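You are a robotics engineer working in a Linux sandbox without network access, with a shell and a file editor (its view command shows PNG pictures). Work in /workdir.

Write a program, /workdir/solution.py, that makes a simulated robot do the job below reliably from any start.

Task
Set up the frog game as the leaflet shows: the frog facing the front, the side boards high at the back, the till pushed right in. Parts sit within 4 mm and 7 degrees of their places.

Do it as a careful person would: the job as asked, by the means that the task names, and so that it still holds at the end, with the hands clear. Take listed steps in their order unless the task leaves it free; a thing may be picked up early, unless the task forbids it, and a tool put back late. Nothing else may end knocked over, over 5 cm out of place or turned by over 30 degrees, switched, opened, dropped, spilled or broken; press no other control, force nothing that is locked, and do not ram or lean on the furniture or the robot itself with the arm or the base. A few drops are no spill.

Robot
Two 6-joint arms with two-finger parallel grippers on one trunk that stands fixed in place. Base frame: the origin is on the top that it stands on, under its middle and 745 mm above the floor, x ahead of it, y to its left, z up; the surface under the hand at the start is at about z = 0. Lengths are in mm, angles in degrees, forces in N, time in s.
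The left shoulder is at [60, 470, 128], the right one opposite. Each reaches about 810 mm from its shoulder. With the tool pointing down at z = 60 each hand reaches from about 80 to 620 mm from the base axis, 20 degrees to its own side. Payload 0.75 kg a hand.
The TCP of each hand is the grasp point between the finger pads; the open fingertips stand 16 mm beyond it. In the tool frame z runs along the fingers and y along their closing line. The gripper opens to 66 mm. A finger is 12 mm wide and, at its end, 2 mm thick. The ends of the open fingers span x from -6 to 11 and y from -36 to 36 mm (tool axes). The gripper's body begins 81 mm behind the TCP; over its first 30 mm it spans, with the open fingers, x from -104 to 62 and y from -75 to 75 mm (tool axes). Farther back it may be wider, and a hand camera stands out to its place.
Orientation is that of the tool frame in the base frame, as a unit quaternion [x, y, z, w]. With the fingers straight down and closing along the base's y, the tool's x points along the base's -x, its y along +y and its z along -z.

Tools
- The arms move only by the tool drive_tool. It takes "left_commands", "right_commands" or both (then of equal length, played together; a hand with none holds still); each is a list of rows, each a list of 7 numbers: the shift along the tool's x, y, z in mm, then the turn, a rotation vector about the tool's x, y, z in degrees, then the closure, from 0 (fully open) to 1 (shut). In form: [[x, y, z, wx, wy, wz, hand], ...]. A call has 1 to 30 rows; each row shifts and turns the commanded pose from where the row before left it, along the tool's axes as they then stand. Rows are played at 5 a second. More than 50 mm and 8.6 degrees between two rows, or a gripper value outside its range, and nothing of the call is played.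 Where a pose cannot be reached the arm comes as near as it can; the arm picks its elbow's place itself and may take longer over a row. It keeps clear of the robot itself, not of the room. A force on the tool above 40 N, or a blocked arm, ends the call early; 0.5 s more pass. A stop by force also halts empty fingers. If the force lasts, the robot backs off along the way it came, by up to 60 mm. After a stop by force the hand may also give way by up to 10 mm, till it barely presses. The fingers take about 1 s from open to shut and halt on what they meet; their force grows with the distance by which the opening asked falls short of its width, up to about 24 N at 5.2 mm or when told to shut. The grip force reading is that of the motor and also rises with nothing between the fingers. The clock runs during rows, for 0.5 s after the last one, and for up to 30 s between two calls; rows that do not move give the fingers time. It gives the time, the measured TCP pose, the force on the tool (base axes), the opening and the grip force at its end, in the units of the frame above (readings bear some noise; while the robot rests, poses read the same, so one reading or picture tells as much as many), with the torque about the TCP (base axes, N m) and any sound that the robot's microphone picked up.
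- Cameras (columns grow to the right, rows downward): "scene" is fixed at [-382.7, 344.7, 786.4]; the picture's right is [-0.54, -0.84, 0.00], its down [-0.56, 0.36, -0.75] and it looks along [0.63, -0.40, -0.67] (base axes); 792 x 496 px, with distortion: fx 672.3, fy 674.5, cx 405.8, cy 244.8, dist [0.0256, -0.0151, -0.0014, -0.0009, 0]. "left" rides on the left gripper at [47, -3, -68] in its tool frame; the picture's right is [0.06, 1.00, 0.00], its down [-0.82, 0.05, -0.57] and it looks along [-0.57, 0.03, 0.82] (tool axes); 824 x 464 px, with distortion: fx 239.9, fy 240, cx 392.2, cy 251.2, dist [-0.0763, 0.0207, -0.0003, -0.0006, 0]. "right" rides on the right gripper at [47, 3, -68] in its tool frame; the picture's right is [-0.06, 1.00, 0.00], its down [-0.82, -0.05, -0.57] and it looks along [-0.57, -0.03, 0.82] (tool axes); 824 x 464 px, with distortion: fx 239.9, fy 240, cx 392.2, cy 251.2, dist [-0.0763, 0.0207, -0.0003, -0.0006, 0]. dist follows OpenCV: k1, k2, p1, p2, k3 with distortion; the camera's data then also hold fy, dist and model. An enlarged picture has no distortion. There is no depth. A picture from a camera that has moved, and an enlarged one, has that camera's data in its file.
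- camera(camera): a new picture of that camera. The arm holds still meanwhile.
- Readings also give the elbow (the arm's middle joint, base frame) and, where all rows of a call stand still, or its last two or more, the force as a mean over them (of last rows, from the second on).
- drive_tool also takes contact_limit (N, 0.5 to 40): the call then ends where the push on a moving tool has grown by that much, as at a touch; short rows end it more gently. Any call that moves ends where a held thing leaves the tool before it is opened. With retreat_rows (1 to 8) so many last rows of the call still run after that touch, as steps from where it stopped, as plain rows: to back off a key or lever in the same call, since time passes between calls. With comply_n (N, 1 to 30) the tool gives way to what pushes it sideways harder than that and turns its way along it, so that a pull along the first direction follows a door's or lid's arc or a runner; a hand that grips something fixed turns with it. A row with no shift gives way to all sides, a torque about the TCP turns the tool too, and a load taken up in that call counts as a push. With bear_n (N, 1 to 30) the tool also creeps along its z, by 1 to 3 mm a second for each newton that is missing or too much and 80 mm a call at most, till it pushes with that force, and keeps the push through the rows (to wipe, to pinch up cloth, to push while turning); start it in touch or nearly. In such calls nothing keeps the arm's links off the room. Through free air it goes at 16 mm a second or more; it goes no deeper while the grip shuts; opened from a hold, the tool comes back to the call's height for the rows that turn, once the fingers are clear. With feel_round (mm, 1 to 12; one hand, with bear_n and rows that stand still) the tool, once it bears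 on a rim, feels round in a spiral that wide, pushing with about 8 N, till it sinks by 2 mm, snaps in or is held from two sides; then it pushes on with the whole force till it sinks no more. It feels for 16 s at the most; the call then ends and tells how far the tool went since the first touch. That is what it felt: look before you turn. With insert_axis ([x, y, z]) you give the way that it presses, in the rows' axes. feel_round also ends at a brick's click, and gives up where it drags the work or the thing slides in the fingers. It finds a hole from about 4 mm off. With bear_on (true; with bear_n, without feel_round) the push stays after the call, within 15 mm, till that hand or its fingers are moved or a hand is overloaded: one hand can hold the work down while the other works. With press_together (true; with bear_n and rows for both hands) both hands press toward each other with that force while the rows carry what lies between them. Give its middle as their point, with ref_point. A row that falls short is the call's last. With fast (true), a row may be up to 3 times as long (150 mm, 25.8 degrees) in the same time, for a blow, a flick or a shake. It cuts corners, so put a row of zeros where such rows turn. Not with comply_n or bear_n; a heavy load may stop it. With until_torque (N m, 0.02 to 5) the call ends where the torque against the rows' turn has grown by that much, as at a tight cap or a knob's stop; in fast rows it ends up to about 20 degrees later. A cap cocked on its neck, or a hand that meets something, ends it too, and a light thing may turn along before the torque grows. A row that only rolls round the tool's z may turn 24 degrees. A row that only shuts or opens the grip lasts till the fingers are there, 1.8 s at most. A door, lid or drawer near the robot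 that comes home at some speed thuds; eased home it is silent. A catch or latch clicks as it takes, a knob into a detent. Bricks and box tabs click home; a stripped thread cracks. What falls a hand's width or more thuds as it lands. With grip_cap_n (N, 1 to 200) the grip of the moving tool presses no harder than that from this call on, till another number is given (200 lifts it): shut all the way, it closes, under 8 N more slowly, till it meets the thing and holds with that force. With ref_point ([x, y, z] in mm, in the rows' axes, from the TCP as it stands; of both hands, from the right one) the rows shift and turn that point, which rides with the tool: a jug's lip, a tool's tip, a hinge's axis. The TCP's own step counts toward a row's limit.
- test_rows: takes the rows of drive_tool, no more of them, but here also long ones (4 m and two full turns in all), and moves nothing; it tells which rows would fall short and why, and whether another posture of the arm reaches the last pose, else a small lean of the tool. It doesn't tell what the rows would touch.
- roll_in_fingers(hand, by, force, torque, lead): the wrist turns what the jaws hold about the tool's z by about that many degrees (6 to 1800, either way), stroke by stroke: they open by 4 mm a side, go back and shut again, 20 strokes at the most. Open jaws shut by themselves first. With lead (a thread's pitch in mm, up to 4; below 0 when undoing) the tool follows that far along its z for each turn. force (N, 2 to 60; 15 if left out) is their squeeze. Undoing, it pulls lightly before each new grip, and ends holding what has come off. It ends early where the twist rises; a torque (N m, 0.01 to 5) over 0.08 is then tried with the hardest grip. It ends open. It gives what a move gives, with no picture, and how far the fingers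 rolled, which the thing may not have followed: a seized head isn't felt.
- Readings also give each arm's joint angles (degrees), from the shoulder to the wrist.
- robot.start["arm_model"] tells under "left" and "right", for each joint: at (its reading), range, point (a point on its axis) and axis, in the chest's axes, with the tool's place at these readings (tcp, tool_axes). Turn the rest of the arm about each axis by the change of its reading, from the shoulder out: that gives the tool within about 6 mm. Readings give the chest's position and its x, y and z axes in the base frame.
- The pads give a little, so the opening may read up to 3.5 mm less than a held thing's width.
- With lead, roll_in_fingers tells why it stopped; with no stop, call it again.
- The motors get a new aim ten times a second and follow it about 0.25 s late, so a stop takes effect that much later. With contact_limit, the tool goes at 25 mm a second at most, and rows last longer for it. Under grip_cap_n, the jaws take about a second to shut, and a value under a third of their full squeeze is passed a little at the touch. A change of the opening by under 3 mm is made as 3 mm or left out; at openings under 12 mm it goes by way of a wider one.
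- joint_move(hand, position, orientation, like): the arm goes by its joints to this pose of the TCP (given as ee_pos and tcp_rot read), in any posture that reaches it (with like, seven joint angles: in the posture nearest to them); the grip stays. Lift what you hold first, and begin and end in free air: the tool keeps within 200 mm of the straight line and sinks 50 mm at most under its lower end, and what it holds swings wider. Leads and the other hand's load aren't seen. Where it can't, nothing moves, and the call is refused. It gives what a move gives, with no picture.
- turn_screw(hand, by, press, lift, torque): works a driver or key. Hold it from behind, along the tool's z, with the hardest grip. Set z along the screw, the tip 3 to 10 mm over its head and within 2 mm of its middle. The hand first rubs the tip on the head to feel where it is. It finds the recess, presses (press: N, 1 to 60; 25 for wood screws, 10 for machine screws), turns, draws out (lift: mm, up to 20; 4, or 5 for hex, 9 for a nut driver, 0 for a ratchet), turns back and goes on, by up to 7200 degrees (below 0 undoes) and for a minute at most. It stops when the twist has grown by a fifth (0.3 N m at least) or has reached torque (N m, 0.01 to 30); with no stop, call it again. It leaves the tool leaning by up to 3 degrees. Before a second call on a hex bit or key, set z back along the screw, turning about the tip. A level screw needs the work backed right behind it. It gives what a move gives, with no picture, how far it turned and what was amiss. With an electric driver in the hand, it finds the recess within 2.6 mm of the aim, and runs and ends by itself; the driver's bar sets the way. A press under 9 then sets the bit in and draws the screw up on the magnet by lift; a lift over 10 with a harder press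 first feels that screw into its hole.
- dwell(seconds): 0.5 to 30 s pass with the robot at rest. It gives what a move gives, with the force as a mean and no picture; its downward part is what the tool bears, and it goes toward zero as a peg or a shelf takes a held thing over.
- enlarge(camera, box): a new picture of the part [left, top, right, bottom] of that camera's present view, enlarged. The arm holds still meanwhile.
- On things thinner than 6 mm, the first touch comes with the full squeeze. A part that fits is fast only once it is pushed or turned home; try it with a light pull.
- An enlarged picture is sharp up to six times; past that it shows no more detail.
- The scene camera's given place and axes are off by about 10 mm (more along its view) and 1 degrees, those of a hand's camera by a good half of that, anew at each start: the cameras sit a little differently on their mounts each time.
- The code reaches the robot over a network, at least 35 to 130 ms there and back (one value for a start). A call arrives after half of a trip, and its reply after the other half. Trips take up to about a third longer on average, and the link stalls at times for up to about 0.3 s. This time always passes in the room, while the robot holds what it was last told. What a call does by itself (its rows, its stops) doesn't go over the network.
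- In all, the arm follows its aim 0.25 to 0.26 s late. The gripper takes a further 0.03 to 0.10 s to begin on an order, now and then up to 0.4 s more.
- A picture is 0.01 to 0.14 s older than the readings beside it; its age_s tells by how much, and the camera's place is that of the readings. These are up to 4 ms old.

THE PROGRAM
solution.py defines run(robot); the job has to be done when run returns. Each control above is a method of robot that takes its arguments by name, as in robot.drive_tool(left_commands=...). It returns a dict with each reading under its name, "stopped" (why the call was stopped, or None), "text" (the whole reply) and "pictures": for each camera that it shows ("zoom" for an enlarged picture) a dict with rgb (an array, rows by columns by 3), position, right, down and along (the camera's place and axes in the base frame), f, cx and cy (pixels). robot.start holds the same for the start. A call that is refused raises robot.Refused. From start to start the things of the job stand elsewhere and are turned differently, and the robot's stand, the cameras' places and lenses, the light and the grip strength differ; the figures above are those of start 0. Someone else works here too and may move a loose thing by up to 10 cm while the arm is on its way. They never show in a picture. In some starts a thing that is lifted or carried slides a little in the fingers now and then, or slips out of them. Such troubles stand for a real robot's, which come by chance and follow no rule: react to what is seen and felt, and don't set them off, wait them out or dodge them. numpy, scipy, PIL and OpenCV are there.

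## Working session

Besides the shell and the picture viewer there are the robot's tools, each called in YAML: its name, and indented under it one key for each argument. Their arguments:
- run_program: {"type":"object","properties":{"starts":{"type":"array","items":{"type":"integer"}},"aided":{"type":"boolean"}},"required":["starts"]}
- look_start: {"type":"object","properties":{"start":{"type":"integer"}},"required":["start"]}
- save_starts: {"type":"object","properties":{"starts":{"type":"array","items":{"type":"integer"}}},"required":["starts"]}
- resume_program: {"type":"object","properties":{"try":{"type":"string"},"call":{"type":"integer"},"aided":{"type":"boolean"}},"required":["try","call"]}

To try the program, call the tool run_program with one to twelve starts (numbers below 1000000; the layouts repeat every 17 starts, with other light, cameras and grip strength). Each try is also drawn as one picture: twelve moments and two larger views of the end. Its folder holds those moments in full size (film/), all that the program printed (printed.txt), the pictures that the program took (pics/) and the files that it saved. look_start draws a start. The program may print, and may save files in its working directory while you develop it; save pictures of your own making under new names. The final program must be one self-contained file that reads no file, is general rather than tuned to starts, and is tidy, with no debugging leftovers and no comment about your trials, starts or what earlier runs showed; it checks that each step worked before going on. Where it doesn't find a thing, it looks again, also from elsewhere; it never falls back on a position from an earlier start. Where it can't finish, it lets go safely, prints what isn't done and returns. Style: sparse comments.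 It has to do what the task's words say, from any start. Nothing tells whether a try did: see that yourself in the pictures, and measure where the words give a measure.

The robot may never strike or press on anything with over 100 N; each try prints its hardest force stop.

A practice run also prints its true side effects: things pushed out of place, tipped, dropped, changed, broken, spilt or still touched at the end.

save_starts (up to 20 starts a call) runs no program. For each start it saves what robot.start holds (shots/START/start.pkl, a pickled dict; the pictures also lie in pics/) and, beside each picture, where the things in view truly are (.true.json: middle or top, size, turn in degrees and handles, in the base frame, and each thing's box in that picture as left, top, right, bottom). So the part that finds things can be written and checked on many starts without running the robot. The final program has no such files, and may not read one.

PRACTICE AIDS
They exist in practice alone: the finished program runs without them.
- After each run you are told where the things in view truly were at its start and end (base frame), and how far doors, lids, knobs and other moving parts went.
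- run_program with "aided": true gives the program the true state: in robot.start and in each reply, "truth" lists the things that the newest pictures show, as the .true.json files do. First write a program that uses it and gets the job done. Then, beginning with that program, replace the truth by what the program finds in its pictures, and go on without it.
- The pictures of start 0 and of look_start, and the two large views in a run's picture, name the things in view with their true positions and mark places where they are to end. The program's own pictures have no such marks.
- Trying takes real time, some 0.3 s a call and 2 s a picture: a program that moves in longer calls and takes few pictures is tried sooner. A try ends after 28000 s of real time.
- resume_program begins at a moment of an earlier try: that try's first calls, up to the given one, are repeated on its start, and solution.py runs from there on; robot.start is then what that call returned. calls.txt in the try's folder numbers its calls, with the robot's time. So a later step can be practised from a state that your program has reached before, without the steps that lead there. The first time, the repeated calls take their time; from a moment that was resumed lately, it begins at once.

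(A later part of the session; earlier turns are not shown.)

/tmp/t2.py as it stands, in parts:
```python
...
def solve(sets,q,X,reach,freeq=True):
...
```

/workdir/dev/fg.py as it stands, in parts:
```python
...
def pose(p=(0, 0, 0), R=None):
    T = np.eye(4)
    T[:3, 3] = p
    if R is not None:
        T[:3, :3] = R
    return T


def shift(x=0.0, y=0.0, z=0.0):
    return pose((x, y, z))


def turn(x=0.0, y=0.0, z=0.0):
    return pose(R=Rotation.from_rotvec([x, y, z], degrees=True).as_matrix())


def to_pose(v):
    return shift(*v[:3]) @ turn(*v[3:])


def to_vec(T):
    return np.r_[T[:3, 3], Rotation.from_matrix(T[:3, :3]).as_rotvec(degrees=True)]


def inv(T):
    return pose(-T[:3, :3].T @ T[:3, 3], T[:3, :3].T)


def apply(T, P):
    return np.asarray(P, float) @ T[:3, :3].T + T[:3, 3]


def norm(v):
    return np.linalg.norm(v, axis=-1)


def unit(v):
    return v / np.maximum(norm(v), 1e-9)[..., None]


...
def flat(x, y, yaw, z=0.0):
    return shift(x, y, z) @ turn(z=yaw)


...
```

View /tmp/a.png

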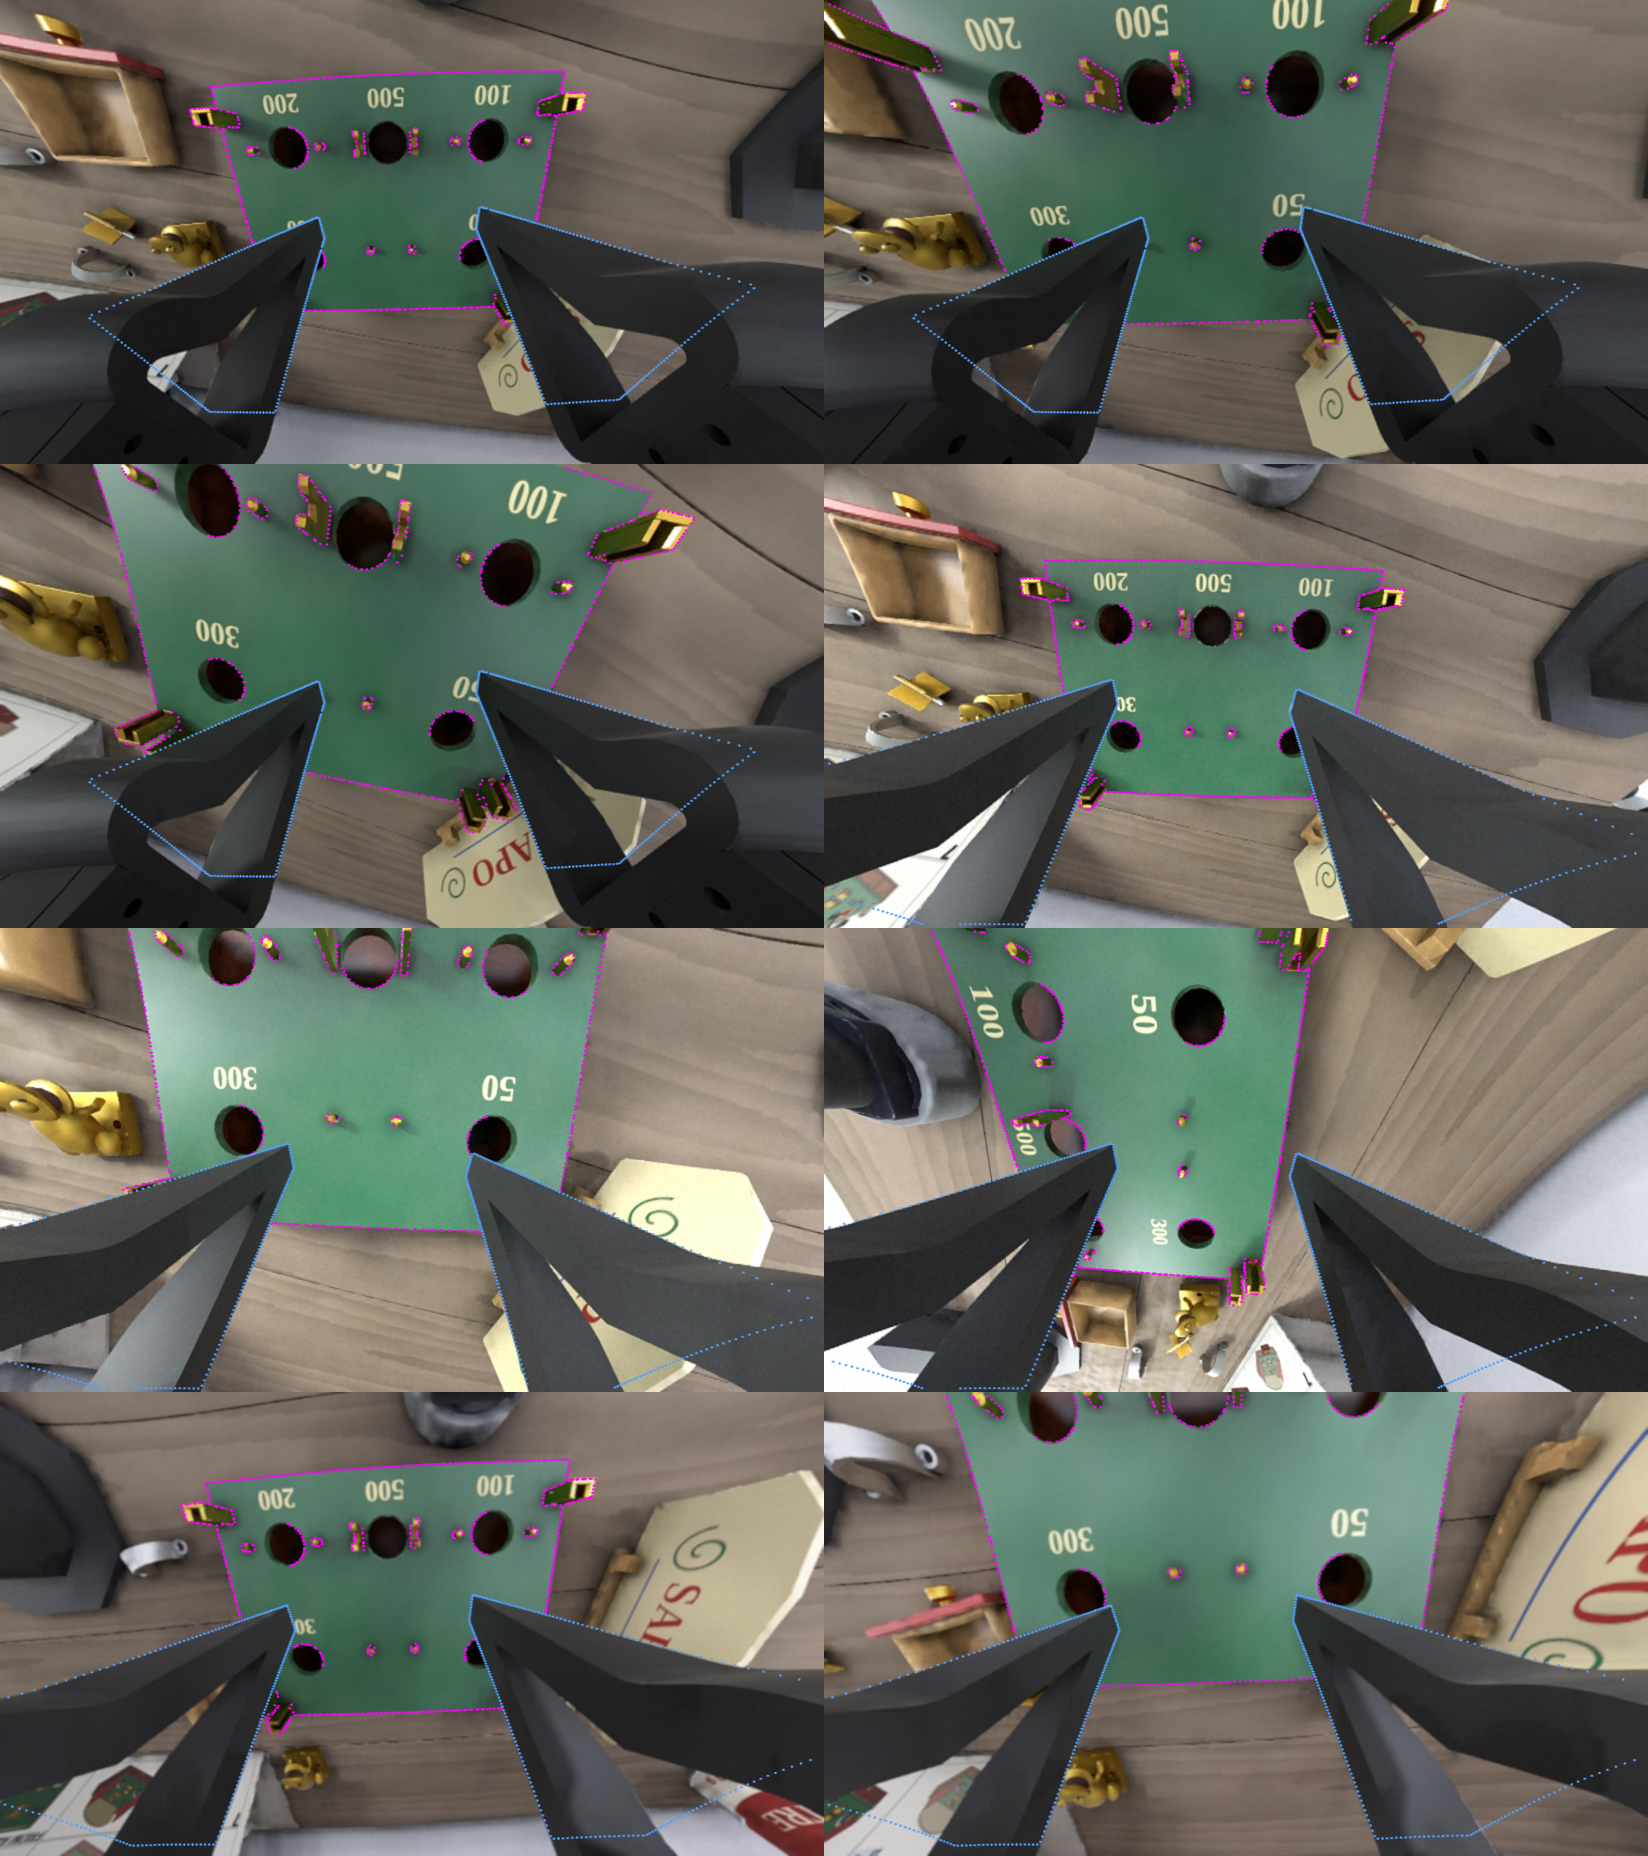

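```bash
cd /workdir; cat > /tmp/t4.py <<'E'
import sys; sys.path.insert(0,'/workdir/dev')
from vz import *
from scipy.optimize import least_squares
out=pickle.load(open('/tmp/kin.pkl','rb'))
J6=[0,1,3,4,5,6]
class K:
    def __init__(s,m):
        s.at=np.array(m['at'])[J6]; s.p=np.array(m['point'])[J6]+[0,0,128]; s.a=unit(np.array(m['axis'])[J6])
        u,_,vt=np.linalg.svd(np.array(m['tool_axes']).T); s.T0=pose(np.array(m['tcp'])+[0,0,128],u@vt)
    def fk(s,q,full=False):
        T=np.eye(4); ax=[]
        for p,a,d in zip(s.p,s.a,q-s.at):
            ax.append((apply(T,p),T[:3,:3]@a)); T=T@shift(*p)@turn(*(a*d))@shift(*-p)
        return (T@s.T0,ax) if full else T@s.T0
    def ik(s,T,q):
        q=q.copy()
        for _ in range(6):
            F,ax=s.fk(q,True); J=np.array([np.r_[np.radians(np.cross(a,F[:3,3]-p)),a] for p,a in ax]).T
            q+=np.linalg.solve(J,np.r_[T[:3,3]-F[:3,3],to_vec(T@inv(F))[3:]])
        return q
    def grav(s,q):
        F,ax=s.fk(q,True); pts=[(ax[1][0]+ax[2][0])/2,(ax[2][0]+ax[4][0])/2,(ax[5][0]+ax[4][0])/2,(ax[5][0]+F[:3,3])/2]; first=[1,2,4,5]; m=[0.8,0.9,0.3,0.7]
        return np.array([sum(np.cross(c-p,[0,0,-9.81*mm])@a for c,f,mm in zip(pts,first,m) if f>=j) for j,(p,a) in enumerate(ax)])/1000
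def tool(r,h): return pose(r[h+'_ee_pos'],Rotation.from_quat(r[h+'_tcp_rot']).as_matrix())
if __name__=='__main__':
  for (run,hand),(m,L,E,C) in out.items():
    k=K(m); L=L[4:22]
    Q=np.array([np.array(r[hand+'_joint angles'])[J6] for _,r,*_ in L]); Tr=[tool(r,hand) for _,r,*_ in L]; Tt=[l[2] for l in L]
    print(run,hand,'fk err',np.abs([to_vec(inv(k.fk(q))@T) for q,T in zip(Q,Tr)]).max(0))
    G=np.array([k.grav(q) for q in Q]); sp=np.array([np.maximum(l[4],[.15,.15,.15,.05,.05,.05]) for l in L])
    for name,useg,usec in (('offs',0,0),('offs+grav',1,0),('offs+grav+cam',1,1)):
        def res(x,raw=False):
            R=[]
            for q,g,T,t,s in zip(Q,G,Tr,Tt,sp):
                P=flat(*x[:3],x[3])@T@inv(k.fk(q))@k.fk(q+x[4:10]+useg*x[10:16]*g)@to_pose(x[16:22]*usec)
                R.append(to_vec(inv(P)@t)/(1 if raw else s))
            return np.array(R) if raw else np.r_[np.ravel(R),x/np.r_[.5,.5,.4,2,[3]*6,[1]*6,1,1,1,.5,.5,.5]]
        x=least_squares(res,np.zeros(22),loss='soft_l1').x
        print('  ',name,x[:4],x[4:10],x[10:16]*useg,x[16:]*usec,'rms',res(x,True).std(0))
    print(G.min(0),G.max(0))
E
python3 /tmp/t4.py; cat > /tmp/t5.py <<'E'
exec(open('/tmp/t4.py').read().split("if __name__")[0])
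for run in (1,):
    d=pickle.load(open(f'/workdir/runs/006_start{run}/data.pkl','rb'))
    hand='right'; k=K(d['start']['arm_model'][hand]); lq=None
    for h,(p,R),r in d['log']:
        if h!=hand: continue
        q=np.array(r[h+'_joint angles'])[J6]; T=tool(r,h); q=k.ik(T,q); qc=k.ik(pose(p,R),q)
        if lq is not None: print('dcmd',np.round(qc-lq,1),'err',q-qc,'xyz',np.round(T[:3,3]-p,1),'F',r[h+'_contact_force'])
        lq=qc
E
python3 /tmp/t5.py
```

```text
1 right fk err [0.49 0.57 0.58 0.14 0.12 0.13]
   offs [-0.12  1.07 -0.37  0.36] [ 1.66 -0.05  0.09 -2.78 -2.11 -2.  ] [0. 0. 0. 0. 0. 0.] [0. 0. 0. 0. 0. 0.] rms [0.35 0.41 0.35 0.06 0.1  0.05]
   offs+grav [-0.11  0.65 -0.42  1.61] [ 1.68  0.22 -0.36 -2.8  -2.28 -2.03] [ 0.   -0.01  0.11 -0.07 -0.33  0.  ] [0. 0. 0. 0. 0. 0.] rms [0.35 0.39 0.29 0.06 0.1  0.06]
   offs+grav+cam [-0.11  1.28 -0.34  0.24] [ 1.55 -0.08 -0.06 -2.8  -2.15 -2.04] [ 0.    0.    0.06 -0.12  0.06  0.  ] [ 0.99  0.27 -0.61 -0.06 -0.06 -0.05] rms [0.23 0.2  0.29 0.06 0.08 0.06]
[ 0.    4.02  3.82 -0.52 -0.23 -0.  ] [ 0.   10.36  4.4   0.    0.16 -0.  ]
1 left fk err [0.42 0.53 0.58 0.17 0.16 0.14]
   offs [-0.    1.12  0.49  0.99] [-0.69 -0.34  0.09  2.81 -0.55 -2.7 ] [0. 0. 0. 0. 0. 0.] [0. 0. 0. 0. 0. 0.] rms [0.52 0.73 0.39 0.15 0.11 0.08]
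   offs+grav [0.   1.1  0.42 0.66] [-0.7  -0.54  0.14  2.81 -0.61 -2.65] [-0.    0.01  0.01 -0.12 -0.66 -0.  ] [0. 0. 0. 0. 0. 0.] rms [0.51 0.63 0.38 0.16 0.14 0.08]
   offs+grav+cam [0.01 0.71 0.27 0.32] [-0.8  -0.55 -0.03  2.78 -0.35 -2.54] [ 0.    0.02  0.03  0.21  0.01 -0.  ] [ 0.97  0.3  -0.07  0.26  0.02  0.05] rms [0.37 0.37 0.37 0.1  0.1  0.07]
[ 0.    3.93  3.98 -0.46 -0.23 -0.  ] [ 0.   10.43  4.43  0.05  0.18  0.  ]
8 right fk err [0.56 0.55 0.56 0.12 0.08 0.13]
   offs [ 0.04 -0.98 -0.08  1.2 ] [ 0.79  0.06 -0.04 -0.8  -0.91  0.46] [0. 0. 0. 0. 0. 0.] [0. 0. 0. 0. 0. 0.] rms [0.49 0.51 0.41 0.15 0.1  0.07]
   offs+grav [ 0.04 -1.06 -0.09  1.41] [ 0.8   0.13 -0.01 -0.79 -0.95  0.45] [ 0.   -0.01 -0.01  0.09 -0.12 -0.  ] [0. 0. 0. 0. 0. 0.] rms [0.48 0.51 0.4  0.15 0.1  0.07]
   offs+grav+cam [ 0.06 -0.89  0.05  1.1 ] [ 0.69  0.05  0.34 -0.73 -0.83  0.46] [ 0.    0.   -0.09  0.29  0.2  -0.  ] [ 0.86  0.14 -0.21 -0.08 -0.12  0.01] rms [0.34 0.25 0.38 0.1  0.11 0.06]
[ 0.    2.69  3.92 -0.45 -0.26 -0.  ] [0.   8.61 4.38 0.08 0.16 0.  ]
8 left fk err [0.66 0.45 0.59 0.12 0.13 0.1 ]
   offs [-0.14 -6.17  1.1   6.68] [ 2.03  0.3  -0.84 -3.59 -0.99  3.51] [0. 0. 0. 0. 0. 0.] [0. 0. 0. 0. 0. 0.] rms [1.59 1.2  0.48 0.22 0.18 0.1 ]
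   offs+grav [-0.14 -6.65  1.14  5.48] [ 2.05  0.16 -1.52 -3.43 -0.72  3.47] [0.   0.01 0.14 1.79 1.14 0.  ] [0. 0. 0. 0. 0. 0.] rms [1.08 0.67 0.49 0.33 0.31 0.13]
   offs+grav+cam [-0.14 -4.04  1.36  0.75] [ 2.32  0.4  -1.82 -3.71 -1.39  3.46] [-0.   -0.01  0.21  0.36  0.27  0.  ] [-1.32 -0.65 -6.04 -0.42  0.47 -0.06] rms [0.65 0.39 0.36 0.13 0.13 0.1 ]
[ 0.    4.38  3.67 -0.39 -0.23 -0.  ] [ 0.   10.33  4.44  0.11  0.17  0.  ]
dcmd [-0.  0. -0.  0.  0.  0.] err [ 0.14 -0.4   0.5  -0.43 -0.22  0.21] xyz [-0.3 -0.9  0.8] F [-5.3, -12.8, -5.3]
dcmd [ 0. -0.  0.  0. -0.  0.] err [ 0.11 -0.45  0.56 -0.27 -0.28  0.21] xyz [-0.5 -0.8  1. ] F [-5.7, -12.7, -5.3]
dcmd [ 0.  0. -0.  0.  0.  0.] err [ 0.14 -0.36  0.44 -0.43 -0.2   0.2 ] xyz [-0.2 -0.8  0.7] F [-4.9, -13.6, -5.3]
dcmd [-0. -0.  0.  0. -0.  0.] err [ 0.11 -0.35  0.39 -0.26 -0.2   0.1 ] xyz [-0.4 -0.6  0.9] F [-5.2, -14.1, -5.4]
dcmd [ 0.  0. -0. -0.  0. -0.] err [ 0.11 -0.15  0.04 -0.3   0.05  0.13] xyz [-0.2 -0.5  0.9] F [-2.8, -5.9, -1.6]
dcmd [-3.1  5.2  1.2  3.2 -2.6 -3.3] err [ 0.03 -0.46 -0.45 -0.59  0.05  0.29] xyz [1.8 0.1 5.6] F [1.4, 3.2, 4.2]
dcmd [ 10.9 -18.   30.8 -16.1 -25.2   7.4] err [-0.04  1.22 -0.66 -0.13  0.38 -0.04] xyz [ 1.2  1.3 -6.8] F [4.2, 11.8, 0.9]
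dcmd [-10.  -10.9  17.3   7.8  -0.  -11.3] err [ 0.25  0.65 -0.19 -0.5  -0.41  0.55] xyz [ 0.9  2.  -4.1] F [2.3, 7.6, -0.6]
dcmd [ 11.4  47.1 -82.6   2.   33.4  16.8] err [-0.41 -3.86  7.29 -0.86 -3.25 -1.18] xyz [ 4.5 -8.8 -0.2] F [-1.4, -4.9, 0.6]
dcmd [-16.7 -10.4  21.6   5.4  -2.  -16.2] err [  7.09   5.39 -12.35  -2.2    2.16   8.07] xyz [-55.5  17.6  -5. ] F [-1.5, -3.1, 0.1]
dcmd [  4.8  16.1 -34.9 -14.   15.3 -44.3] err [  3.58 -10.5   21.98   8.27 -12.13  41.07] xyz [-57.5  15.8  -5.9] F [-0.4, -1.9, 0.2]
dcmd [  2.6 -11.   18.2  -8.   -9.4 -46. ] err [ 1.06  0.84  4.29 15.65 -2.63 83.18] xyz [-56.7  14.2 -31.6] F [2.4, 3.9, 0.2]
dcmd [  8.9 -22.7  45.3   2.  -21.7  11.6] err [ -7.69  23.65 -42.03  13.54  19.65  71.59] xyz [39.2 38.4 -8.2] F [-0.6, -2.9, -0.8]
dcmd [-15.2 -22.7  30.9   4.8 -17.1  15.2] err [16.69  4.15 -4.77  1.77  3.53 91.54] xyz [-115.4   54.2   -5.5] F [2.4, 10.3, 0.9]
dcmd [ -8.8 -10.1  13.1  -0.   -3.1  -8.8] err [ 34.45   4.56  -5.67   1.79   3.23 109.1 ] xyz [-203.3   93.2   -0.1] F [1.0, 8.9, 1.7]
dcmd [ -9.2  19.4 -26.8  -0.    7.4 -29.2] err [ 30.86 -32.49  40.5    1.71  -6.08 105.78] xyz [-263.2  -39.4    3.6] F [2.2, 6.8, 0.8]
dcmd [  9.3  15.  -22.3  12.9  22.9  91.8] err [  9.51 -34.36  51.49   6.22 -40.24  76.19] xyz [-124.9  -26.9   -1. ] F [-4.1, -5.6, -1.9]
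dcmd [  9.2   6.8 -13.9  -2.7  -9.1  53.5] err [ -0.33 -24.55  41.61  -6.33 -23.98  72.02] xyz [-12.6 -73.1  -4.6] F [-3.7, -9.7, -3.7]
dcmd [ -0.4  -4.    7.1  -3.3 -10.   43.2] err [  0.02 -20.59  34.5   -4.24 -14.21  37.97] xyz [-27.7 -79.6  -4.9] F [3.3, 4.6, 2.0]
dcmd [-2722.4  2121.5  -501.7 -1079.    447.7  3791.2] err [ 2721.8  -2133.62   510.99  1099.1   -434.44 -3836.68] xyz [-17.3 -28.6  -3.2] F [-5.9, -11.2, -5.8]
dcmd [ 2728.6 -2122.9   508.1  1080.3  -439.3 -3874.7] err [ -0.54 -11.21  20.94   3.63 -12.96  36.47] xyz [-21.  -28.1  -9.3] F [6.1, 10.8, 1.0]
dcmd [ 0.   1.4 -2.8  0.   1.4 -3.7] err [ -0.54 -12.51  23.04   3.58 -13.73  36.64] xyz [-22.4 -31.7  -8.3] F [-2.3, -5.1, -3.6]
dcmd [-0.4 -0.3  1.3 -0.1 -1.   5.1] err [ -0.43 -12.29  22.27   3.44 -13.34  36.58] xyz [-22.7 -30.9  -6.5] F [3.0, 6.8, 3.1]
dcmd [ 0.2 -0.5  0.3  0.   0.1  0.2] err [ -0.7  -11.86  22.03   3.51 -13.39  36.86] xyz [-20.3 -30.7  -9.1] F [-1.7, -1.3, -2.6]
dcmd [ 0.5 -1.3  2.7  0.  -1.5  0.4] err [ -0.44 -10.5   19.19   3.41 -11.99  36.81] xyz [-19.8 -25.9  -6.8] F [3.0, 7.2, 1.5]
dcmd [-0.4  0.2 -0.2 -0.  -0.  -3. ] err [ -0.09 -10.81  20.41   3.53 -12.67  37.21] xyz [-24.1 -27.  -10.3] F [4.8, 10.8, 2.7]
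dcmd [ 0.   0.1 -2.2  0.   2.1  4.1] err [ -0.12 -11.11  21.8    3.38 -13.21  36.9 ] xyz [-24.3 -29.  -14.9] F [-0.3, 0.2, -4.8]
dcmd [ 1.  -3.6  7.6  0.  -4.1 -3.8] err [  0.49  -8.18  15.68   3.41 -10.77  38.45] xyz [-23.8 -17.1  -9.9] F [5.5, 11.8, 0.8]
dcmd [ -1.    4.5 -10.    0.    5.6  -2.3] err [ -0.3  -12.53  22.76   3.24 -13.64  37.16] xyz [-23.  -30.3  -7.5] F [-2.0, -5.4, -3.2]
dcmd [ 0.7  2.1 -2.4  0.1  0.2  6. ] err [ -0.96 -13.06  23.17   3.13 -13.94  36.08] xyz [-16.5 -31.3  -3.4] F [-5.2, -10.3, -3.6]
dcmd [-0.7 -5.2  9.6 -0.2 -4.3 -3. ] err [  0.29 -10.1   18.96   3.24 -12.21  37.89] xyz [-25.  -24.  -10.3] F [6.5, 12.0, 2.5]
dcmd [ 0.6  0.8 -1.2  0.1  0.3 -2.5] err [ -0.23 -11.06  19.61   3.44 -12.55  37.69] xyz [-21.7 -26.1  -5.1] F [-3.0, -8.6, -3.5]
dcmd [-0.4  1.7 -3.  -0.   1.4  1.1] err [ -0.27 -12.51  21.64   3.46 -13.22  36.54] xyz [-23.3 -29.7  -2.3] F [-4.4, -9.3, -2.7]
dcmd [-0.2  1.6 -3.   0.   1.5 -0.9] err [ -0.76 -13.26  23.35   3.48 -13.9   36.55] xyz [-20.7 -32.9  -3.5] F [-4.3, -10.5, -3.1]
dcmd [-0.4 -1.8  2.7 -0.1 -0.8 -1.3] err [ -0.4  -11.66  21.95   3.48 -13.36  36.72] xyz [-22.9 -29.9 -11.1] F [2.8, 6.7, -0.6]
dcmd [ 657.7  212.2  110.3  885.1 -218.6  516. ] err [-619.26 -294.11  -42.46 -890.99  226.86 -421.61] xyz [-276.1   17.4   10.9] F [0.5, 3.1, 1.3]
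```

```bash
cd /workdir; cat runs/006_start1/printed.txt | head -20; cat runs/006_start8/printed.txt | head
cat > /tmp/t5.py <<'E'
exec(open('/tmp/t4.py').read().split("if __name__")[0])
for run,hand in ((8,'right'),(1,'left')):
    d=pickle.load(open(f'/workdir/runs/006_start{run}/data.pkl','rb'))
    k=K(d['start']['arm_model'][hand]); lq=None
    for h,(p,R),r in d['log']:
        if h!=hand: continue
        q=np.array(r[h+'_joint angles'])[J6]; T=tool(r,h); q=k.ik(T,q); qc=k.ik(pose(p,R),q)
        if lq is not None and np.abs(qc-lq).max()<300: print('dcmd',np.round(qc-lq,1),'err',q-qc,'xyz',np.round(T[:3,3]-p,1),'F',r[h+'_contact_force'],r['stopped'] or '')
        lq=qc
E
python3 /tmp/t5.py
```

```text
dcmd [ 0. -0.  0.  0. -0. -0.] err [ 0.13 -0.16  0.13 -0.56  0.33 -0.09] xyz [ 0.2 -2.2  0.1] F [-2.0, -5.4, -2.1] 
dcmd [ 0.  0. -0.  0.  0.  0.] err [ 0.1  -0.23  0.21 -0.5   0.17  0.32] xyz [ 0.3 -2.   0.2] F [-0.8, -2.9, -0.5] 
dcmd [ 0. -0.  0. -0.  0. -0.] err [ 0.11 -0.19  0.14 -0.5   0.2   0.33] xyz [ 0.3 -1.8  0.3] F [-2.3, -5.4, -1.1] 
dcmd [-0.  0.  0.  0. -0.  0.] err [ 0.14 -0.23  0.16 -0.56  0.07  0.35] xyz [ 0.4 -1.5  0.4] F [-2.3, -4.7, -1.1] 
dcmd [ 0. -0.  0. -0.  0.  0.] err [ 0.17 -0.18  0.06 -0.56  0.12  0.39] xyz [ 0.3 -1.2  0.6] F [-1.3, -0.8, -0.6] 
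dcmd [-4.5  4.1  4.7  4.1 -5.2 -6.8] err [ 0.15 -0.26 -0.45 -0.57  0.08  0.33] xyz [1.3 0.8 3.4] F [0.8, 0.3, 2.5] 
dcmd [ 15.6  -6.5   8.9 -18.2 -11.2  17.9] err [ 0.1   0.87 -0.09 -0.38 -0.02  0.03] xyz [ 0.7  0.6 -5.6] F [1.4, 9.3, -0.1] 
dcmd [ -8.6 -14.2  18.5   9.9  -1.  -11.5] err [ 0.24  0.66  0.05 -0.65 -0.66  0.05] xyz [ 1.5  1.5 -4.3] F [2.2, 6.8, 0.3] 
dcmd [  6.3  33.2 -46.8  -0.1  12.3   8.5] err [-0.12 -0.42  0.58 -0.48 -0.19 -0.05] xyz [ 2.2 -2.2  0.3] F [-1.7, -9.8, -2.7] 
dcmd [-20.   -6.9  11.    7.2   4.6 -20.4] err [ 0.03  0.82 -0.08 -0.35  0.11  0.06] xyz [ 0.8 -0.4 -6.1] F [2.5, 4.1, -2.1] 
dcmd [  6.2  -0.1  -1.7 -13.6   0.5 -37.9] err [-0.19  0.82 -0.36  0.01  0.29  0.03] xyz [ 1.6  0.1 -4.3] F [4.6, 8.6, 2.4] 
dcmd [  3.3  -0.5  -3.1  -7.1   3.4 -41.6] err [-0.06  1.22  0.3  -0.23 -0.13  0.2 ] xyz [  1.1  -0.4 -10.6] F [0.6, 1.3, -4.4] 
dcmd [12.3 -5.  11.4  2.1 -5.8 12.5] err [-0.    1.41 -0.59 -0.71  0.27  0.02] xyz [ 2.9  1.6 -7. ] F [1.3, 10.6, 0.5] 
dcmd [-12.6 -26.6  28.9   1.7 -12.1  17.2] err [ 0.27  0.72 -0.46 -0.42  0.34  0.21] xyz [ 0.6  1.3 -1.4] F [3.3, 6.4, 1.8] 
dcmd [ -7.7 -13.9  12.4  -0.    1.5  -7.7] err [-0.24  0.33 -0.37 -0.37 -0.15 -0.17] xyz [3.2 0.9 0.6] F [3.2, 6.6, 0.9] 
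dcmd [-20.   15.  -13.5  -0.   -1.5 -40. ] err [-0.19 -0.48  0.37  0.12  0.22 -0.2 ] xyz [-1.8 -2.2  0.6] F [-3.6, -3.1, -2.2] 
dcmd [ 10.7  14.7 -14.9  15.5  13.   89.1] err [-0.06 -0.53  0.44 -0.33 -0.16 -0.06] xyz [-0.1 -2.3  0.8] F [-4.5, -5.5, -2.4] 
dcmd [ 11.2   7.  -11.2  -5.7 -11.5  56.1] err [-0.13 -0.46  0.42  0.1   0.29 -0.27] xyz [-1.  -2.9  1.2] F [-3.7, -6.8, -1.1] 
dcmd [-0.1 -2.1  3.  -4.8 -6.9 45.4] err [ 0.08  0.9  -0.31 -0.32  0.28  0.17] xyz [ 0.8  0.6 -5.4] F [4.7, 8.7, 1.7] 
dcmd [  1.6   6.5 -21.6  18.4  34.3 -82.5] err [-0.05 -0.14 -0.01 -0.35 -0.07  0.12] xyz [ 1.3 -0.6  0.5] F [-4.3, -7.5, -4.9] 
dcmd [  6.   -3.3  21.  -13.8 -24.4  -0.3] err [-0.11  1.02 -0.63 -0.08  0.65 -0.01] xyz [ 1.3  0.5 -4.1] F [4.1, 8.7, 0.8] 
dcmd [-0.   0.8 -1.5 -0.   0.7 -3.8] err [ 0.01  0.21 -0.25 -0.31  0.43  0.39] xyz [ 0.8 -0.7 -0.4] F [-2.1, -5.8, -3.0] 
dcmd [-0.4  0.   0.8 -0.  -0.7  5.1] err [ 0.17  0.2  -0.67 -0.34  0.61 -0.21] xyz [0.2 0.8 1.8] F [1.2, 3.0, 2.6] 
dcmd [ 0.3 -0.4  0.1  0.   0.3  0.2] err [-0.1   0.66 -0.74 -0.39  0.36 -0.19] xyz [ 2.8  1.3 -1.2] F [0.9, 5.8, 0.0] 
dcmd [ 0.6 -0.7  1.5  0.1 -0.9  0.6] err [-0.06  1.02 -0.45 -0.37  0.33 -0.24] xyz [ 2.   0.5 -5.2] F [3.7, 10.2, 0.6] 
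dcmd [-0.5  0.2 -0.  -0.  -0.1 -3.1] err [ 0.17  0.84 -0.47 -0.36  0.44  0.4 ] xyz [ 0.2  0.7 -3.8] F [0.6, 3.8, -0.7] 
dcmd [ 0.  -0.4 -1.5 -0.   1.8  4.1] err [ 0.09  0.93  0.49 -0.23 -0.48 -0.32] xyz [ 0.1 -0.2 -9.3] F [0.2, 2.1, -4.6] 
dcmd [ 1.3 -2.1  4.4  0.1 -2.5 -3.4] err [-0.08  1.2  -0.63 -0.48  0.29  0.17] xyz [ 2.9  1.3 -5.4] F [4.2, 9.5, 0.6] 
dcmd [-1.3  2.4 -5.7 -0.2  3.4 -2.8] err [ 0.16 -0.36  0.43 -0.35 -0.15  0.37] xyz [-0.6 -1.6  0.2] F [-2.8, -6.2, -1.6] 
dcmd [ 0.8  1.6 -1.   0.1 -0.8  6. ] err [-0.11 -0.22  0.14 -0.3   0.47  0.02] xyz [ 0.8 -2.8  0.9] F [-2.1, -7.0, -2.4] 
dcmd [-0.9 -3.2  5.1 -0.  -1.7 -2.8] err [ 0.29  1.09 -0.45 -0.49  0.24  0.55] xyz [ 0.2  1.4 -5.6] F [3.8, 9.5, 0.2] 
dcmd [ 0.7  0.6 -0.7  0.  -0.1 -2.5] err [ 0.02  0.4   0.25 -0.6   0.15  0.23] xyz [ 1.1 -2.2 -4.3] F [-0.7, -1.8, -2.8] 
dcmd [-0.5  1.1 -1.6 -0.   0.6  0.9] err [ 0.38 -0.4   0.4  -0.46 -0.14 -0.03] xyz [-1.7 -1.2  0.6] F [-3.0, -6.4, -2.3] 
dcmd [-0.2  0.9 -1.6 -0.   0.7 -1. ] err [ 0.32 -0.44  0.49 -0.43 -0.25  0.35] xyz [-1.4 -1.3  0.5] F [-3.4, -6.8, -2.8] 
dcmd [-0.4 -1.3  1.3 -0.   0.1 -1.2] err [ 0.31  0.84 -0.26 -0.43 -0.19  0.15] xyz [ 0.   2.1 -5. ] F [2.5, 5.4, -1.1] 
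dcmd [-46.5 -32.4  16.3  -9.4  12.4 -43.8] err [-0.29  0.33  0.42  0.64 -0.   -0.23] xyz [-0.8  0.7 -3.6] F [1.2, 0.7, -3.9] 
dcmd [ 47.5  43.9 -45.6  15.    4.   63.6] err [-0.01 -0.05 -0.03 -0.35  0.24 -0.25] xyz [0.9 1.2 0.3] F [-5.6, 11.1, -5.1] 
dcmd [-0.  0. -0. -0.  0. -0.] err [-0.01 -0.01 -0.13 -0.35  0.3  -0.23] xyz [0.9 1.1 0.5] F [-5.5, 11.4, -4.2] 
dcmd [ 0.  0.  0.  0. -0.  0.] err [ 0.01  0.09 -0.42 -0.42  0.34 -0.19] xyz [1.3 0.4 1. ] F [-0.5, 1.1, 0.2] 
dcmd [ 0.  0. -0. -0.  0.  0.] err [-0.02  0.09 -0.34 -0.35  0.41 -0.2 ] xyz [1.1 0.8 0.7] F [-4.1, 9.9, -3.9] 
dcmd [ 0.  0.  0. -0. -0.  0.] err [ 0.09  0.08 -0.33 -0.48  0.46 -0.11] xyz [0.6 0.9 0.6] F [-2.5, 5.9, -1.9] 
dcmd [-0.  0.  0. -0. -0. -0.] err [ 0.09  0.11 -0.33 -0.45  0.33 -0.13] xyz [0.7 0.4 0.4] F [-0.9, 1.0, -0.8] 
dcmd [-4.1  1.5  8.   4.4 -6.9 -6.3] err [ 0.03  0.14 -1.28 -0.46  0.93  0.26] xyz [ 1.7 -0.5  4.9] F [1.1, -2.0, 2.2] 
dcmd [ 13.5  -3.6   5.7 -19.4  -7.   13.6] err [ 0.12  1.35 -0.67  0.09  0.38 -0.22] xyz [-0.9 -1.8 -8.1] F [3.8, -12.3, 2.2] 
dcmd [ -5.1 -17.3  27.   10.2  -8.5  -7.5] err [ 0.46  0.91 -0.46 -0.63  0.31  0.78] xyz [-0.8 -1.2 -4.4] F [3.2, -9.1, 1.5] 
dcmd [  1.8  50.1 -85.9   0.2  35.    8. ] err [-0.19 -4.25  7.18 -0.56 -3.14 -0.5 ] xyz [-0.9 15.3  1.8] F [-1.4, 4.2, -0.6] 
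dcmd [-16.5 -24.4  45.1   8.4 -14.2 -19. ] err [-0.63 -2.71  6.23 -0.47 -2.45 -1.16] xyz [-1.8 14.3 -8. ] F [5.1, -8.7, 0.0] 
dcmd [  5.3   3.1  -7.3 -13.8   6.  -40.2] err [-0.55 -4.54  8.03 -0.33 -3.07 -0.37] xyz [-3.1 17.1  0. ] F [-5.4, 9.8, -2.9] 
dcmd [  2.8   2.5  -8.3  -7.4   7.  -43.6] err [-0.38 -5.63 10.52 -0.26 -4.59  0.19] xyz [-3.5 16.9 -2. ] F [0.3, 0.7, -0.6] 
dcmd [10.7 -5.  12.9  2.  -7.6 11.2] err [ 0.11 -2.92  7.04 -0.36 -2.96 -0.26] xyz [-3.6 14.  -9.5] F [4.8, -15.1, 1.6] 
dcmd [ -6.8 -32.7  45.6   0.3 -22.9  23.2] err [-0.3  -2.24  3.27 -0.17 -0.54 -0.68] xyz [-3.2 14.2 -2.3] F [3.6, -8.3, 1.7] 
dcmd [ -2.3 -14.6  16.7  -0.   -2.1  -2.3] err [-0.37 -2.71  2.66 -0.26  0.27 -0.47] xyz [-3.9 14.9  0.1] F [2.6, -6.0, 1.6] 
dcmd [-20.2   8.   -8.7  -0.    0.7 -40.2] err [-1.47 -3.25  3.56  0.11 -0.33 -1.41] xyz [-6.9 18.   0.6] F [-5.9, 4.0, -2.6] 
dcmd [  5.9  17.6 -20.8  18.1  11.9  84.6] err [-1.19 -3.19  4.35 -0.37 -0.56 -1.45] xyz [-3.6 19.2  1.1] F [-4.8, 7.2, -1.4] 
dcmd [  8.5  11.5 -19.4  -9.2  -5.6  54.3] err [-0.62 -3.78  5.8  -0.14 -1.8  -0.86] xyz [-3.6 17.6  1.2] F [-5.9, 9.4, -2.4] 
dcmd [ 0.2 -2.5  4.1 -6.  -6.4 45.3] err [-0.78 -2.16  4.6   0.28 -1.24 -1.13] xyz [-2.2 15.2 -6.8] F [6.5, -10.0, 2.4] 
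dcmd [  0.6  13.  -34.5  23.6  36.  -79. ] err [-0.65 -6.17 10.51 -1.28 -3.77 -2.5 ] xyz [-1.9 17.1  1.1] F [-7.2, 11.5, -6.2] 
dcmd [  5.5  -7.5  29.3 -16.7 -24.8  -4.8] err [-0.57 -2.41  5.45 -0.12 -1.65 -1.01] xyz [-1.6 16.1 -7.5] F [5.2, -11.7, 1.2] 
dcmd [-0.5  0.5  0.3 -0.  -0.7  0.3] err [-0.18 -3.13  5.8  -0.13 -2.03 -0.98] xyz [-4.9 15.3 -3.3] F [-2.5, 3.0, -1.9] 
dcmd [ 0.4 -0.8  1.   0.  -0.3  2.7] err [-0.51 -2.37  5.35 -0.28 -1.84 -1.02] xyz [-1.3 15.5 -7.5] F [6.4, -11.3, 1.7] 
dcmd [ 0.1  0.8 -2.5 -0.   1.7 -5.2] err [-0.29 -3.22  6.33 -0.34 -2.14 -0.58] xyz [-3.8 17.1 -5.3] F [-2.2, 5.1, -3.3] 
dcmd [ 0.8 -1.7  1.9  0.  -0.3  3.9] err [-0.28 -2.3   5.21 -0.36 -1.86 -0.69] xyz [-2.3 14.1 -7.6] F [5.5, -10.9, 0.3] 
dcmd [-0.6 -0.1  1.1 -0.  -0.9 -4.3] err [-0.18 -2.42  5.18 -0.26 -1.65 -0.22] xyz [-3.8 14.5 -6.4] F [6.3, -10.0, 1.2] 
dcmd [ 0.3  2.7 -4.2  0.   1.4  4.5] err [-0.41 -4.18  6.76 -0.31 -2.5  -0.82] xyz [-3.  17.9  0.8] F [-4.5, 9.3, -3.4] 
dcmd [-1.  -1.2  3.5 -0.  -2.1  0.9] err [-0.23 -2.91  5.47 -0.28 -1.83 -0.97] xyz [-3.8 15.2 -3.4] F [4.5, -8.8, 2.7] 
dcmd [-0.2 -0.5 -0.1 -0.   0.6 -3.7] err [-0.19 -2.68  5.79 -0.29 -2.32 -0.8 ] xyz [-3.9 14.6 -7.2] F [2.5, -5.8, -1.7] 
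dcmd [ 0.3 -0.1 -1.3  0.   1.3 -0.3] err [-0.45 -2.55  5.91 -0.28 -1.89 -0.51] xyz [-2.5 16.8 -8.9] F [-0.7, 3.1, -4.1] 
dcmd [ 0.5  0.5 -1.   0.   0.4  8.1] err [-0.46 -3.14  6.19 -0.34 -2.13 -0.94] xyz [-2.2 17.1 -5.4] F [-0.7, 1.4, -2.8] 
dcmd [-0.  -0.2  2.7  0.  -2.5 -8.2] err [-0.3  -2.88  5.01 -0.45 -1.56 -0.45] xyz [-2.2 14.9 -1.5] F [4.1, -6.4, 2.8] 
dcmd [ 0.1 -1.2  0.8  0.   0.4 -0.9] err [-0.39 -2.44  5.34 -0.42 -2.01 -0.2 ] xyz [-1.5 14.9 -7.2] F [3.6, -7.9, 0.0] 
dcmd [-0.9  1.5 -1.7 -0.   0.4  5.7] err [-0.26 -3.91  6.27 -0.25 -2.18 -0.94] xyz [-4.6 17.1  0.8] F [-4.5, 8.9, -3.0] 
dcmd [-0.2  0.8 -1.5 -0.   0.7 -5. ] err [-0.11 -4.02  6.43 -0.29 -2.35 -0.46] xyz [-5.6 16.5  1. ] F [-4.7, 10.4, -2.6] 
dcmd [-46.3 -44.7  37.4  -9.8   5.4 -59.6] err [-3.09 -0.98  1.87  0.71 -0.02 -3.15] xyz [-3.8 14.4 -4.9] F [0.4, 0.1, -4.9] 
```

```bash
cd /workdir; head -c 600 runs/006_start1/pics/005_right.json
cat > dev/kin.py <<'E'
from vz import *
J6=[0,1,3,4,5,6]
class K:
    def __init__(s,m):
        s.at=np.array(m['at'])[J6]; s.p=np.array(m['point'])[J6]+[0,0,128]; s.a=unit(np.array(m['axis'])[J6])
        u,_,vt=np.linalg.svd(np.array(m['tool_axes']).T); s.T0=pose(np.array(m['tcp'])+[0,0,128],u@vt)
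    def fk(s,q,full=False):
        T=np.eye(4); ax=[]
        for p,a,d in zip(s.p,s.a,q-s.at):
            ax.append((apply(T,p),T[:3,:3]@a)); T=T@shift(*p)@turn(*(a*d))@shift(*-p)
        return (T@s.T0,ax) if full else T@s.T0
    def ik(s,T,q):
        q=q.copy()
        for _ in range(8):
            F,ax=s.fk(q,True); J=np.array([np.r_[np.radians(np.cross(a,F[:3,3]-p)),a] for p,a in ax]).T
            d=np.linalg.solve(J,np.r_[T[:3,3]-F[:3,3],to_vec(T@inv(F))[3:]]); q+=d/max(1,np.abs(d).max()/25)
        return q
def tool(r,h): return pose(r[h+'_ee_pos'],Rotation.from_quat(r[h+'_tcp_rot']).as_matrix())
def down(x,y,z,yaw=0,pitch=0): return flat(x,y,yaw,z)@turn(y=pitch)@turn(y=180)
E
cat > solution.py <<'E'
import sys; sys.path.insert(0,'/workdir/dev')
from kin import *
def run(robot):
    h='right'; k=K(robot.start['arm_model'][h]); log=[]; S={}
    rng=np.random.default_rng(0)
    def rec(tag,r):
        q=k.ik(tool(r,h),np.array(r[h+'_joint angles'])[J6]); S['q']=q; S['r']=r
        log.append((tag,k.ik(S['cmd'],q),q,{a:b for a,b in r.items() if a not in('pictures','truth')})); return q
    def jm(T):
        r=robot.joint_move(hand=h,position=list(T[:3,3]),orientation=list(Rotation.from_matrix(T[:3,:3]).as_quat())); S['cmd']=T; rec('jm',r)
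        print('jm',r['t'],to_vec(inv(T)@tool(r,h)),r['text'].split('\nt:')[0][:200])
    def play(tag,Ts,**kw):
        rows=[]
        for T in Ts: rows.append([float(a) for a in to_vec(inv(S['cmd'])@T)]+[0]); S['cmd']=T
        return rec(tag,robot.drive_tool(right_commands=rows,**kw))
    for T in (down(250,-100,200),down(250,-200,170,30),down(200,-100,160,10),down(203,-100,160,10),down(203,-100,155,10),down(200,-50,150,0,10)): jm(T)
    q0=k.ik(S['cmd'],S['q'])
    # random joint walks
    qc=q0.copy(); sc=np.array([.3,.7,.6,.4,.5,.5])
    for i in range(60):
        qc=qc+rng.normal(0,1,6)*sc-0.1*(qc-q0); play('walk',[k.fk(qc)]*2)
    # slow ramps
    for sg in (1,-1):
        for i in range(20):
            qc=qc+sg*np.array([.05,.12,.1,.08,.08,.08]); play('ramp',[k.fk(qc)])
    # dither
    B=np.array([.2,.8,.55,.3,.35,.35])
    for mode,(per,a0,a1) in enumerate(((1,2.5,0.6),(2,1.8,0.5),(1,4,0.5))):
        bias=np.zeros(6)
        for i in range(8):
            qt=q0+rng.normal(0,1,6)*sc
            for j in range(2):
                n=28//per; amp=np.linspace(a0,a1,n)*(-1)**np.arange(n)
                q=play(f'dith{mode}',[k.fk(qt+bias+a*B) for a in amp for _ in range(per)]+[k.fk(qt+bias)])
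                log[-1]+=(qt,); bias+=0.7*(qt-q)
    pickle.dump((log,robot.start['arm_model'][h]),open('data.pkl','wb'))
E
```

```text
{"position": [184.8, -3.1, 279.0], "right": [-0.1823, 0.983, -0.0194], "down": [0.9193, 0.1775, 0.3513], "along": [0.3488, 0.0461, -0.936], "f": 239.9, "cx": 392.2, "cy": 251.2, "fy": 240.0, "dist": [-0.0763, 0.0207, -0.0003, -0.0006, 0], "model": "radial", "age_s": 0.029}
```

run_program:
  starts: [1]
  aided: true

```text
start 1: the program crashed; ended at 98 s after 107 calls; force stops 0; side effects: none; picture: runs/007_start1/film.png
truly, at the start (base frame, mm): frog game cabinet middle [233.0, 6.0, 48.0], turned -76.0 degrees; arched back board middle [345.0, 224.0, 66.0], turned -14.0 degrees; sloping side board middle [365.0, 306.0, 46.0], turned -14.0 degrees; little bridge middle [271.0, -423.0, 19.0], turned -75.0 degrees; sloping side board middle [355.0, 265.0, 46.0], turned -14.0 degrees; little bridge middle [394.0, -361.0, 19.0], turned -111.0 degrees; brass frog middle [334.0, -228.0, 29.0], turned -73.0 degrees; paddle wheel middle [330.0, -331.0, 15.0], turned -22.0 degrees; token till middle [192.0, -299.0, 21.0], turned -82.0 degrees; board rest middle [355.0, 265.0, 12.0], turned -104.0 degrees; game leaflet middle [547.0, -436.0, 133.0], turned -89.0 degrees; brass polish tin middle [565.0, 470.0, 55.0], turned -80.0 degrees
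truly, at the end (base frame, mm): frog game cabinet middle [233.0, 6.0, 48.0], turned -76.0 degrees; arched back board middle [345.0, 224.0, 66.0], turned -14.0 degrees; sloping side board middle [365.0, 306.0, 46.0], turned -14.0 degrees; little bridge middle [271.0, -423.0, 19.0], turned -75.0 degrees; sloping side board middle [355.0, 265.0, 46.0], turned -14.0 degrees; little bridge middle [394.0, -361.0, 19.0], turned -111.0 degrees; brass frog middle [334.0, -228.0, 29.0], turned -73.0 degrees; paddle wheel middle [330.0, -331.0, 15.0], turned -22.0 degrees; token till middle [192.0, -299.0, 21.0], turned -82.0 degrees; board rest middle [355.0, 265.0, 12.0], turned -104.0 degrees; brass polish tin middle [565.0, 470.0, 55.0], turned -80.0 degrees
jm 1.2 [-1.4   1.2  11.7   1.49  0.8  -0.11] t: 1.2
left_ee_pos: [314.3, 160.2, 236.0]
left_tcp_rot: [0.003, 1.0, 0.006, -0.005]
left_contact_force: [0.2, -0.6, 0.6]
left_moment: [0.0, -0.06, 0.03]
left_width: 66.0
left_finger_force: 0.1
left_jo
jm 2.5 [-0.01  1.61  6.3   0.37  1.29  0.2 ] t: 2.5
left_ee_pos: [314.3, 160.2, 236.0]
left_tcp_rot: [0.002, 1.0, 0.006, -0.005]
left_contact_force: [0.8, -0.5, -1.1]
left_moment: [0.01, -0.11, 0.03]
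left_width: 66.0
left_finger_force: 0.1
left_
jm 3.7 [ 1.63 -4.08  6.5   0.75  0.64 -0.33] t: 3.7
left_ee_pos: [314.3, 160.2, 236.0]
left_tcp_rot: [0.002, 1.0, 0.006, -0.005]
left_contact_force: [0.5, -0.4, 0.4]
left_moment: [0.02, -0.08, 0.01]
left_width: 66.0
left_finger_force: 0.0
left_j
jm 4.5 [ 3.21 -2.07  6.4   0.64  0.52 -0.21] t: 4.5
left_ee_pos: [314.3, 160.2, 236.0]
left_tcp_rot: [0.002, 1.0, 0.006, -0.005]
left_contact_force: [-0.1, -0.8, -0.8]
left_moment: [0.03, -0.13, 0.01]
left_width: 66.0
left_finger_force: 0.0
left
jm 5.3 [ 2.26 -0.72  3.    0.53  0.51 -0.21] t: 5.3
left_ee_pos: [314.3, 160.2, 236.0]
left_tcp_rot: [0.002, 1.0, 0.006, -0.005]
left_contact_force: [-0.2, -1.1, 0.0]
left_moment: [0.04, -0.07, 0.03]
left_width: 66.0
left_finger_force: 0.0
left_
jm 6.4 [ 0.27 -3.3   7.66  1.27 -0.02 -0.  ] t: 6.4
left_ee_pos: [314.3, 160.2, 236.0]
left_tcp_rot: [0.002, 1.0, 0.006, -0.005]
left_contact_force: [0.1, -0.1, -0.5]
left_moment: [-0.01, -0.07, 0.0]
left_width: 66.0
left_finger_force: 0.2
left_
Traceback (most recent call last):
  File "solution.py", line 34, in run
    q=play(f'dith{mode}',[k.fk(qt+bias+a*B) for a in amp for _ in range(per)]+[k.fk(qt+bias)])
  File "solution.py", line 15, in play
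    return rec(tag,robot.drive_tool(right_commands=rows,**kw))
                   ~~~~~~~~~~~~~~~~^^^^^^^^^^^^^^^^^^^^^^^^^^
Refused: row 1 steps farther than a row can; nothing moved
```

```bash
cd /workdir; python3 - <<'E'
s=open('solution.py').read()
s=s.replace("        for T in Ts: rows","        if norm(Ts[0][:3,3]-S['cmd'][:3,3])>45: play('x',[S['cmd']@to_pose(to_vec(inv(S['cmd'])@Ts[0])/2)])\n        for T in Ts: rows")
s=s.replace("(1,4,0.5)","(1,3,0.9)").replace(",r['text'].split('\\nt:')[0][:200]","")
open('solution.py','w').write(s)
E
```

```text
(no output)
```

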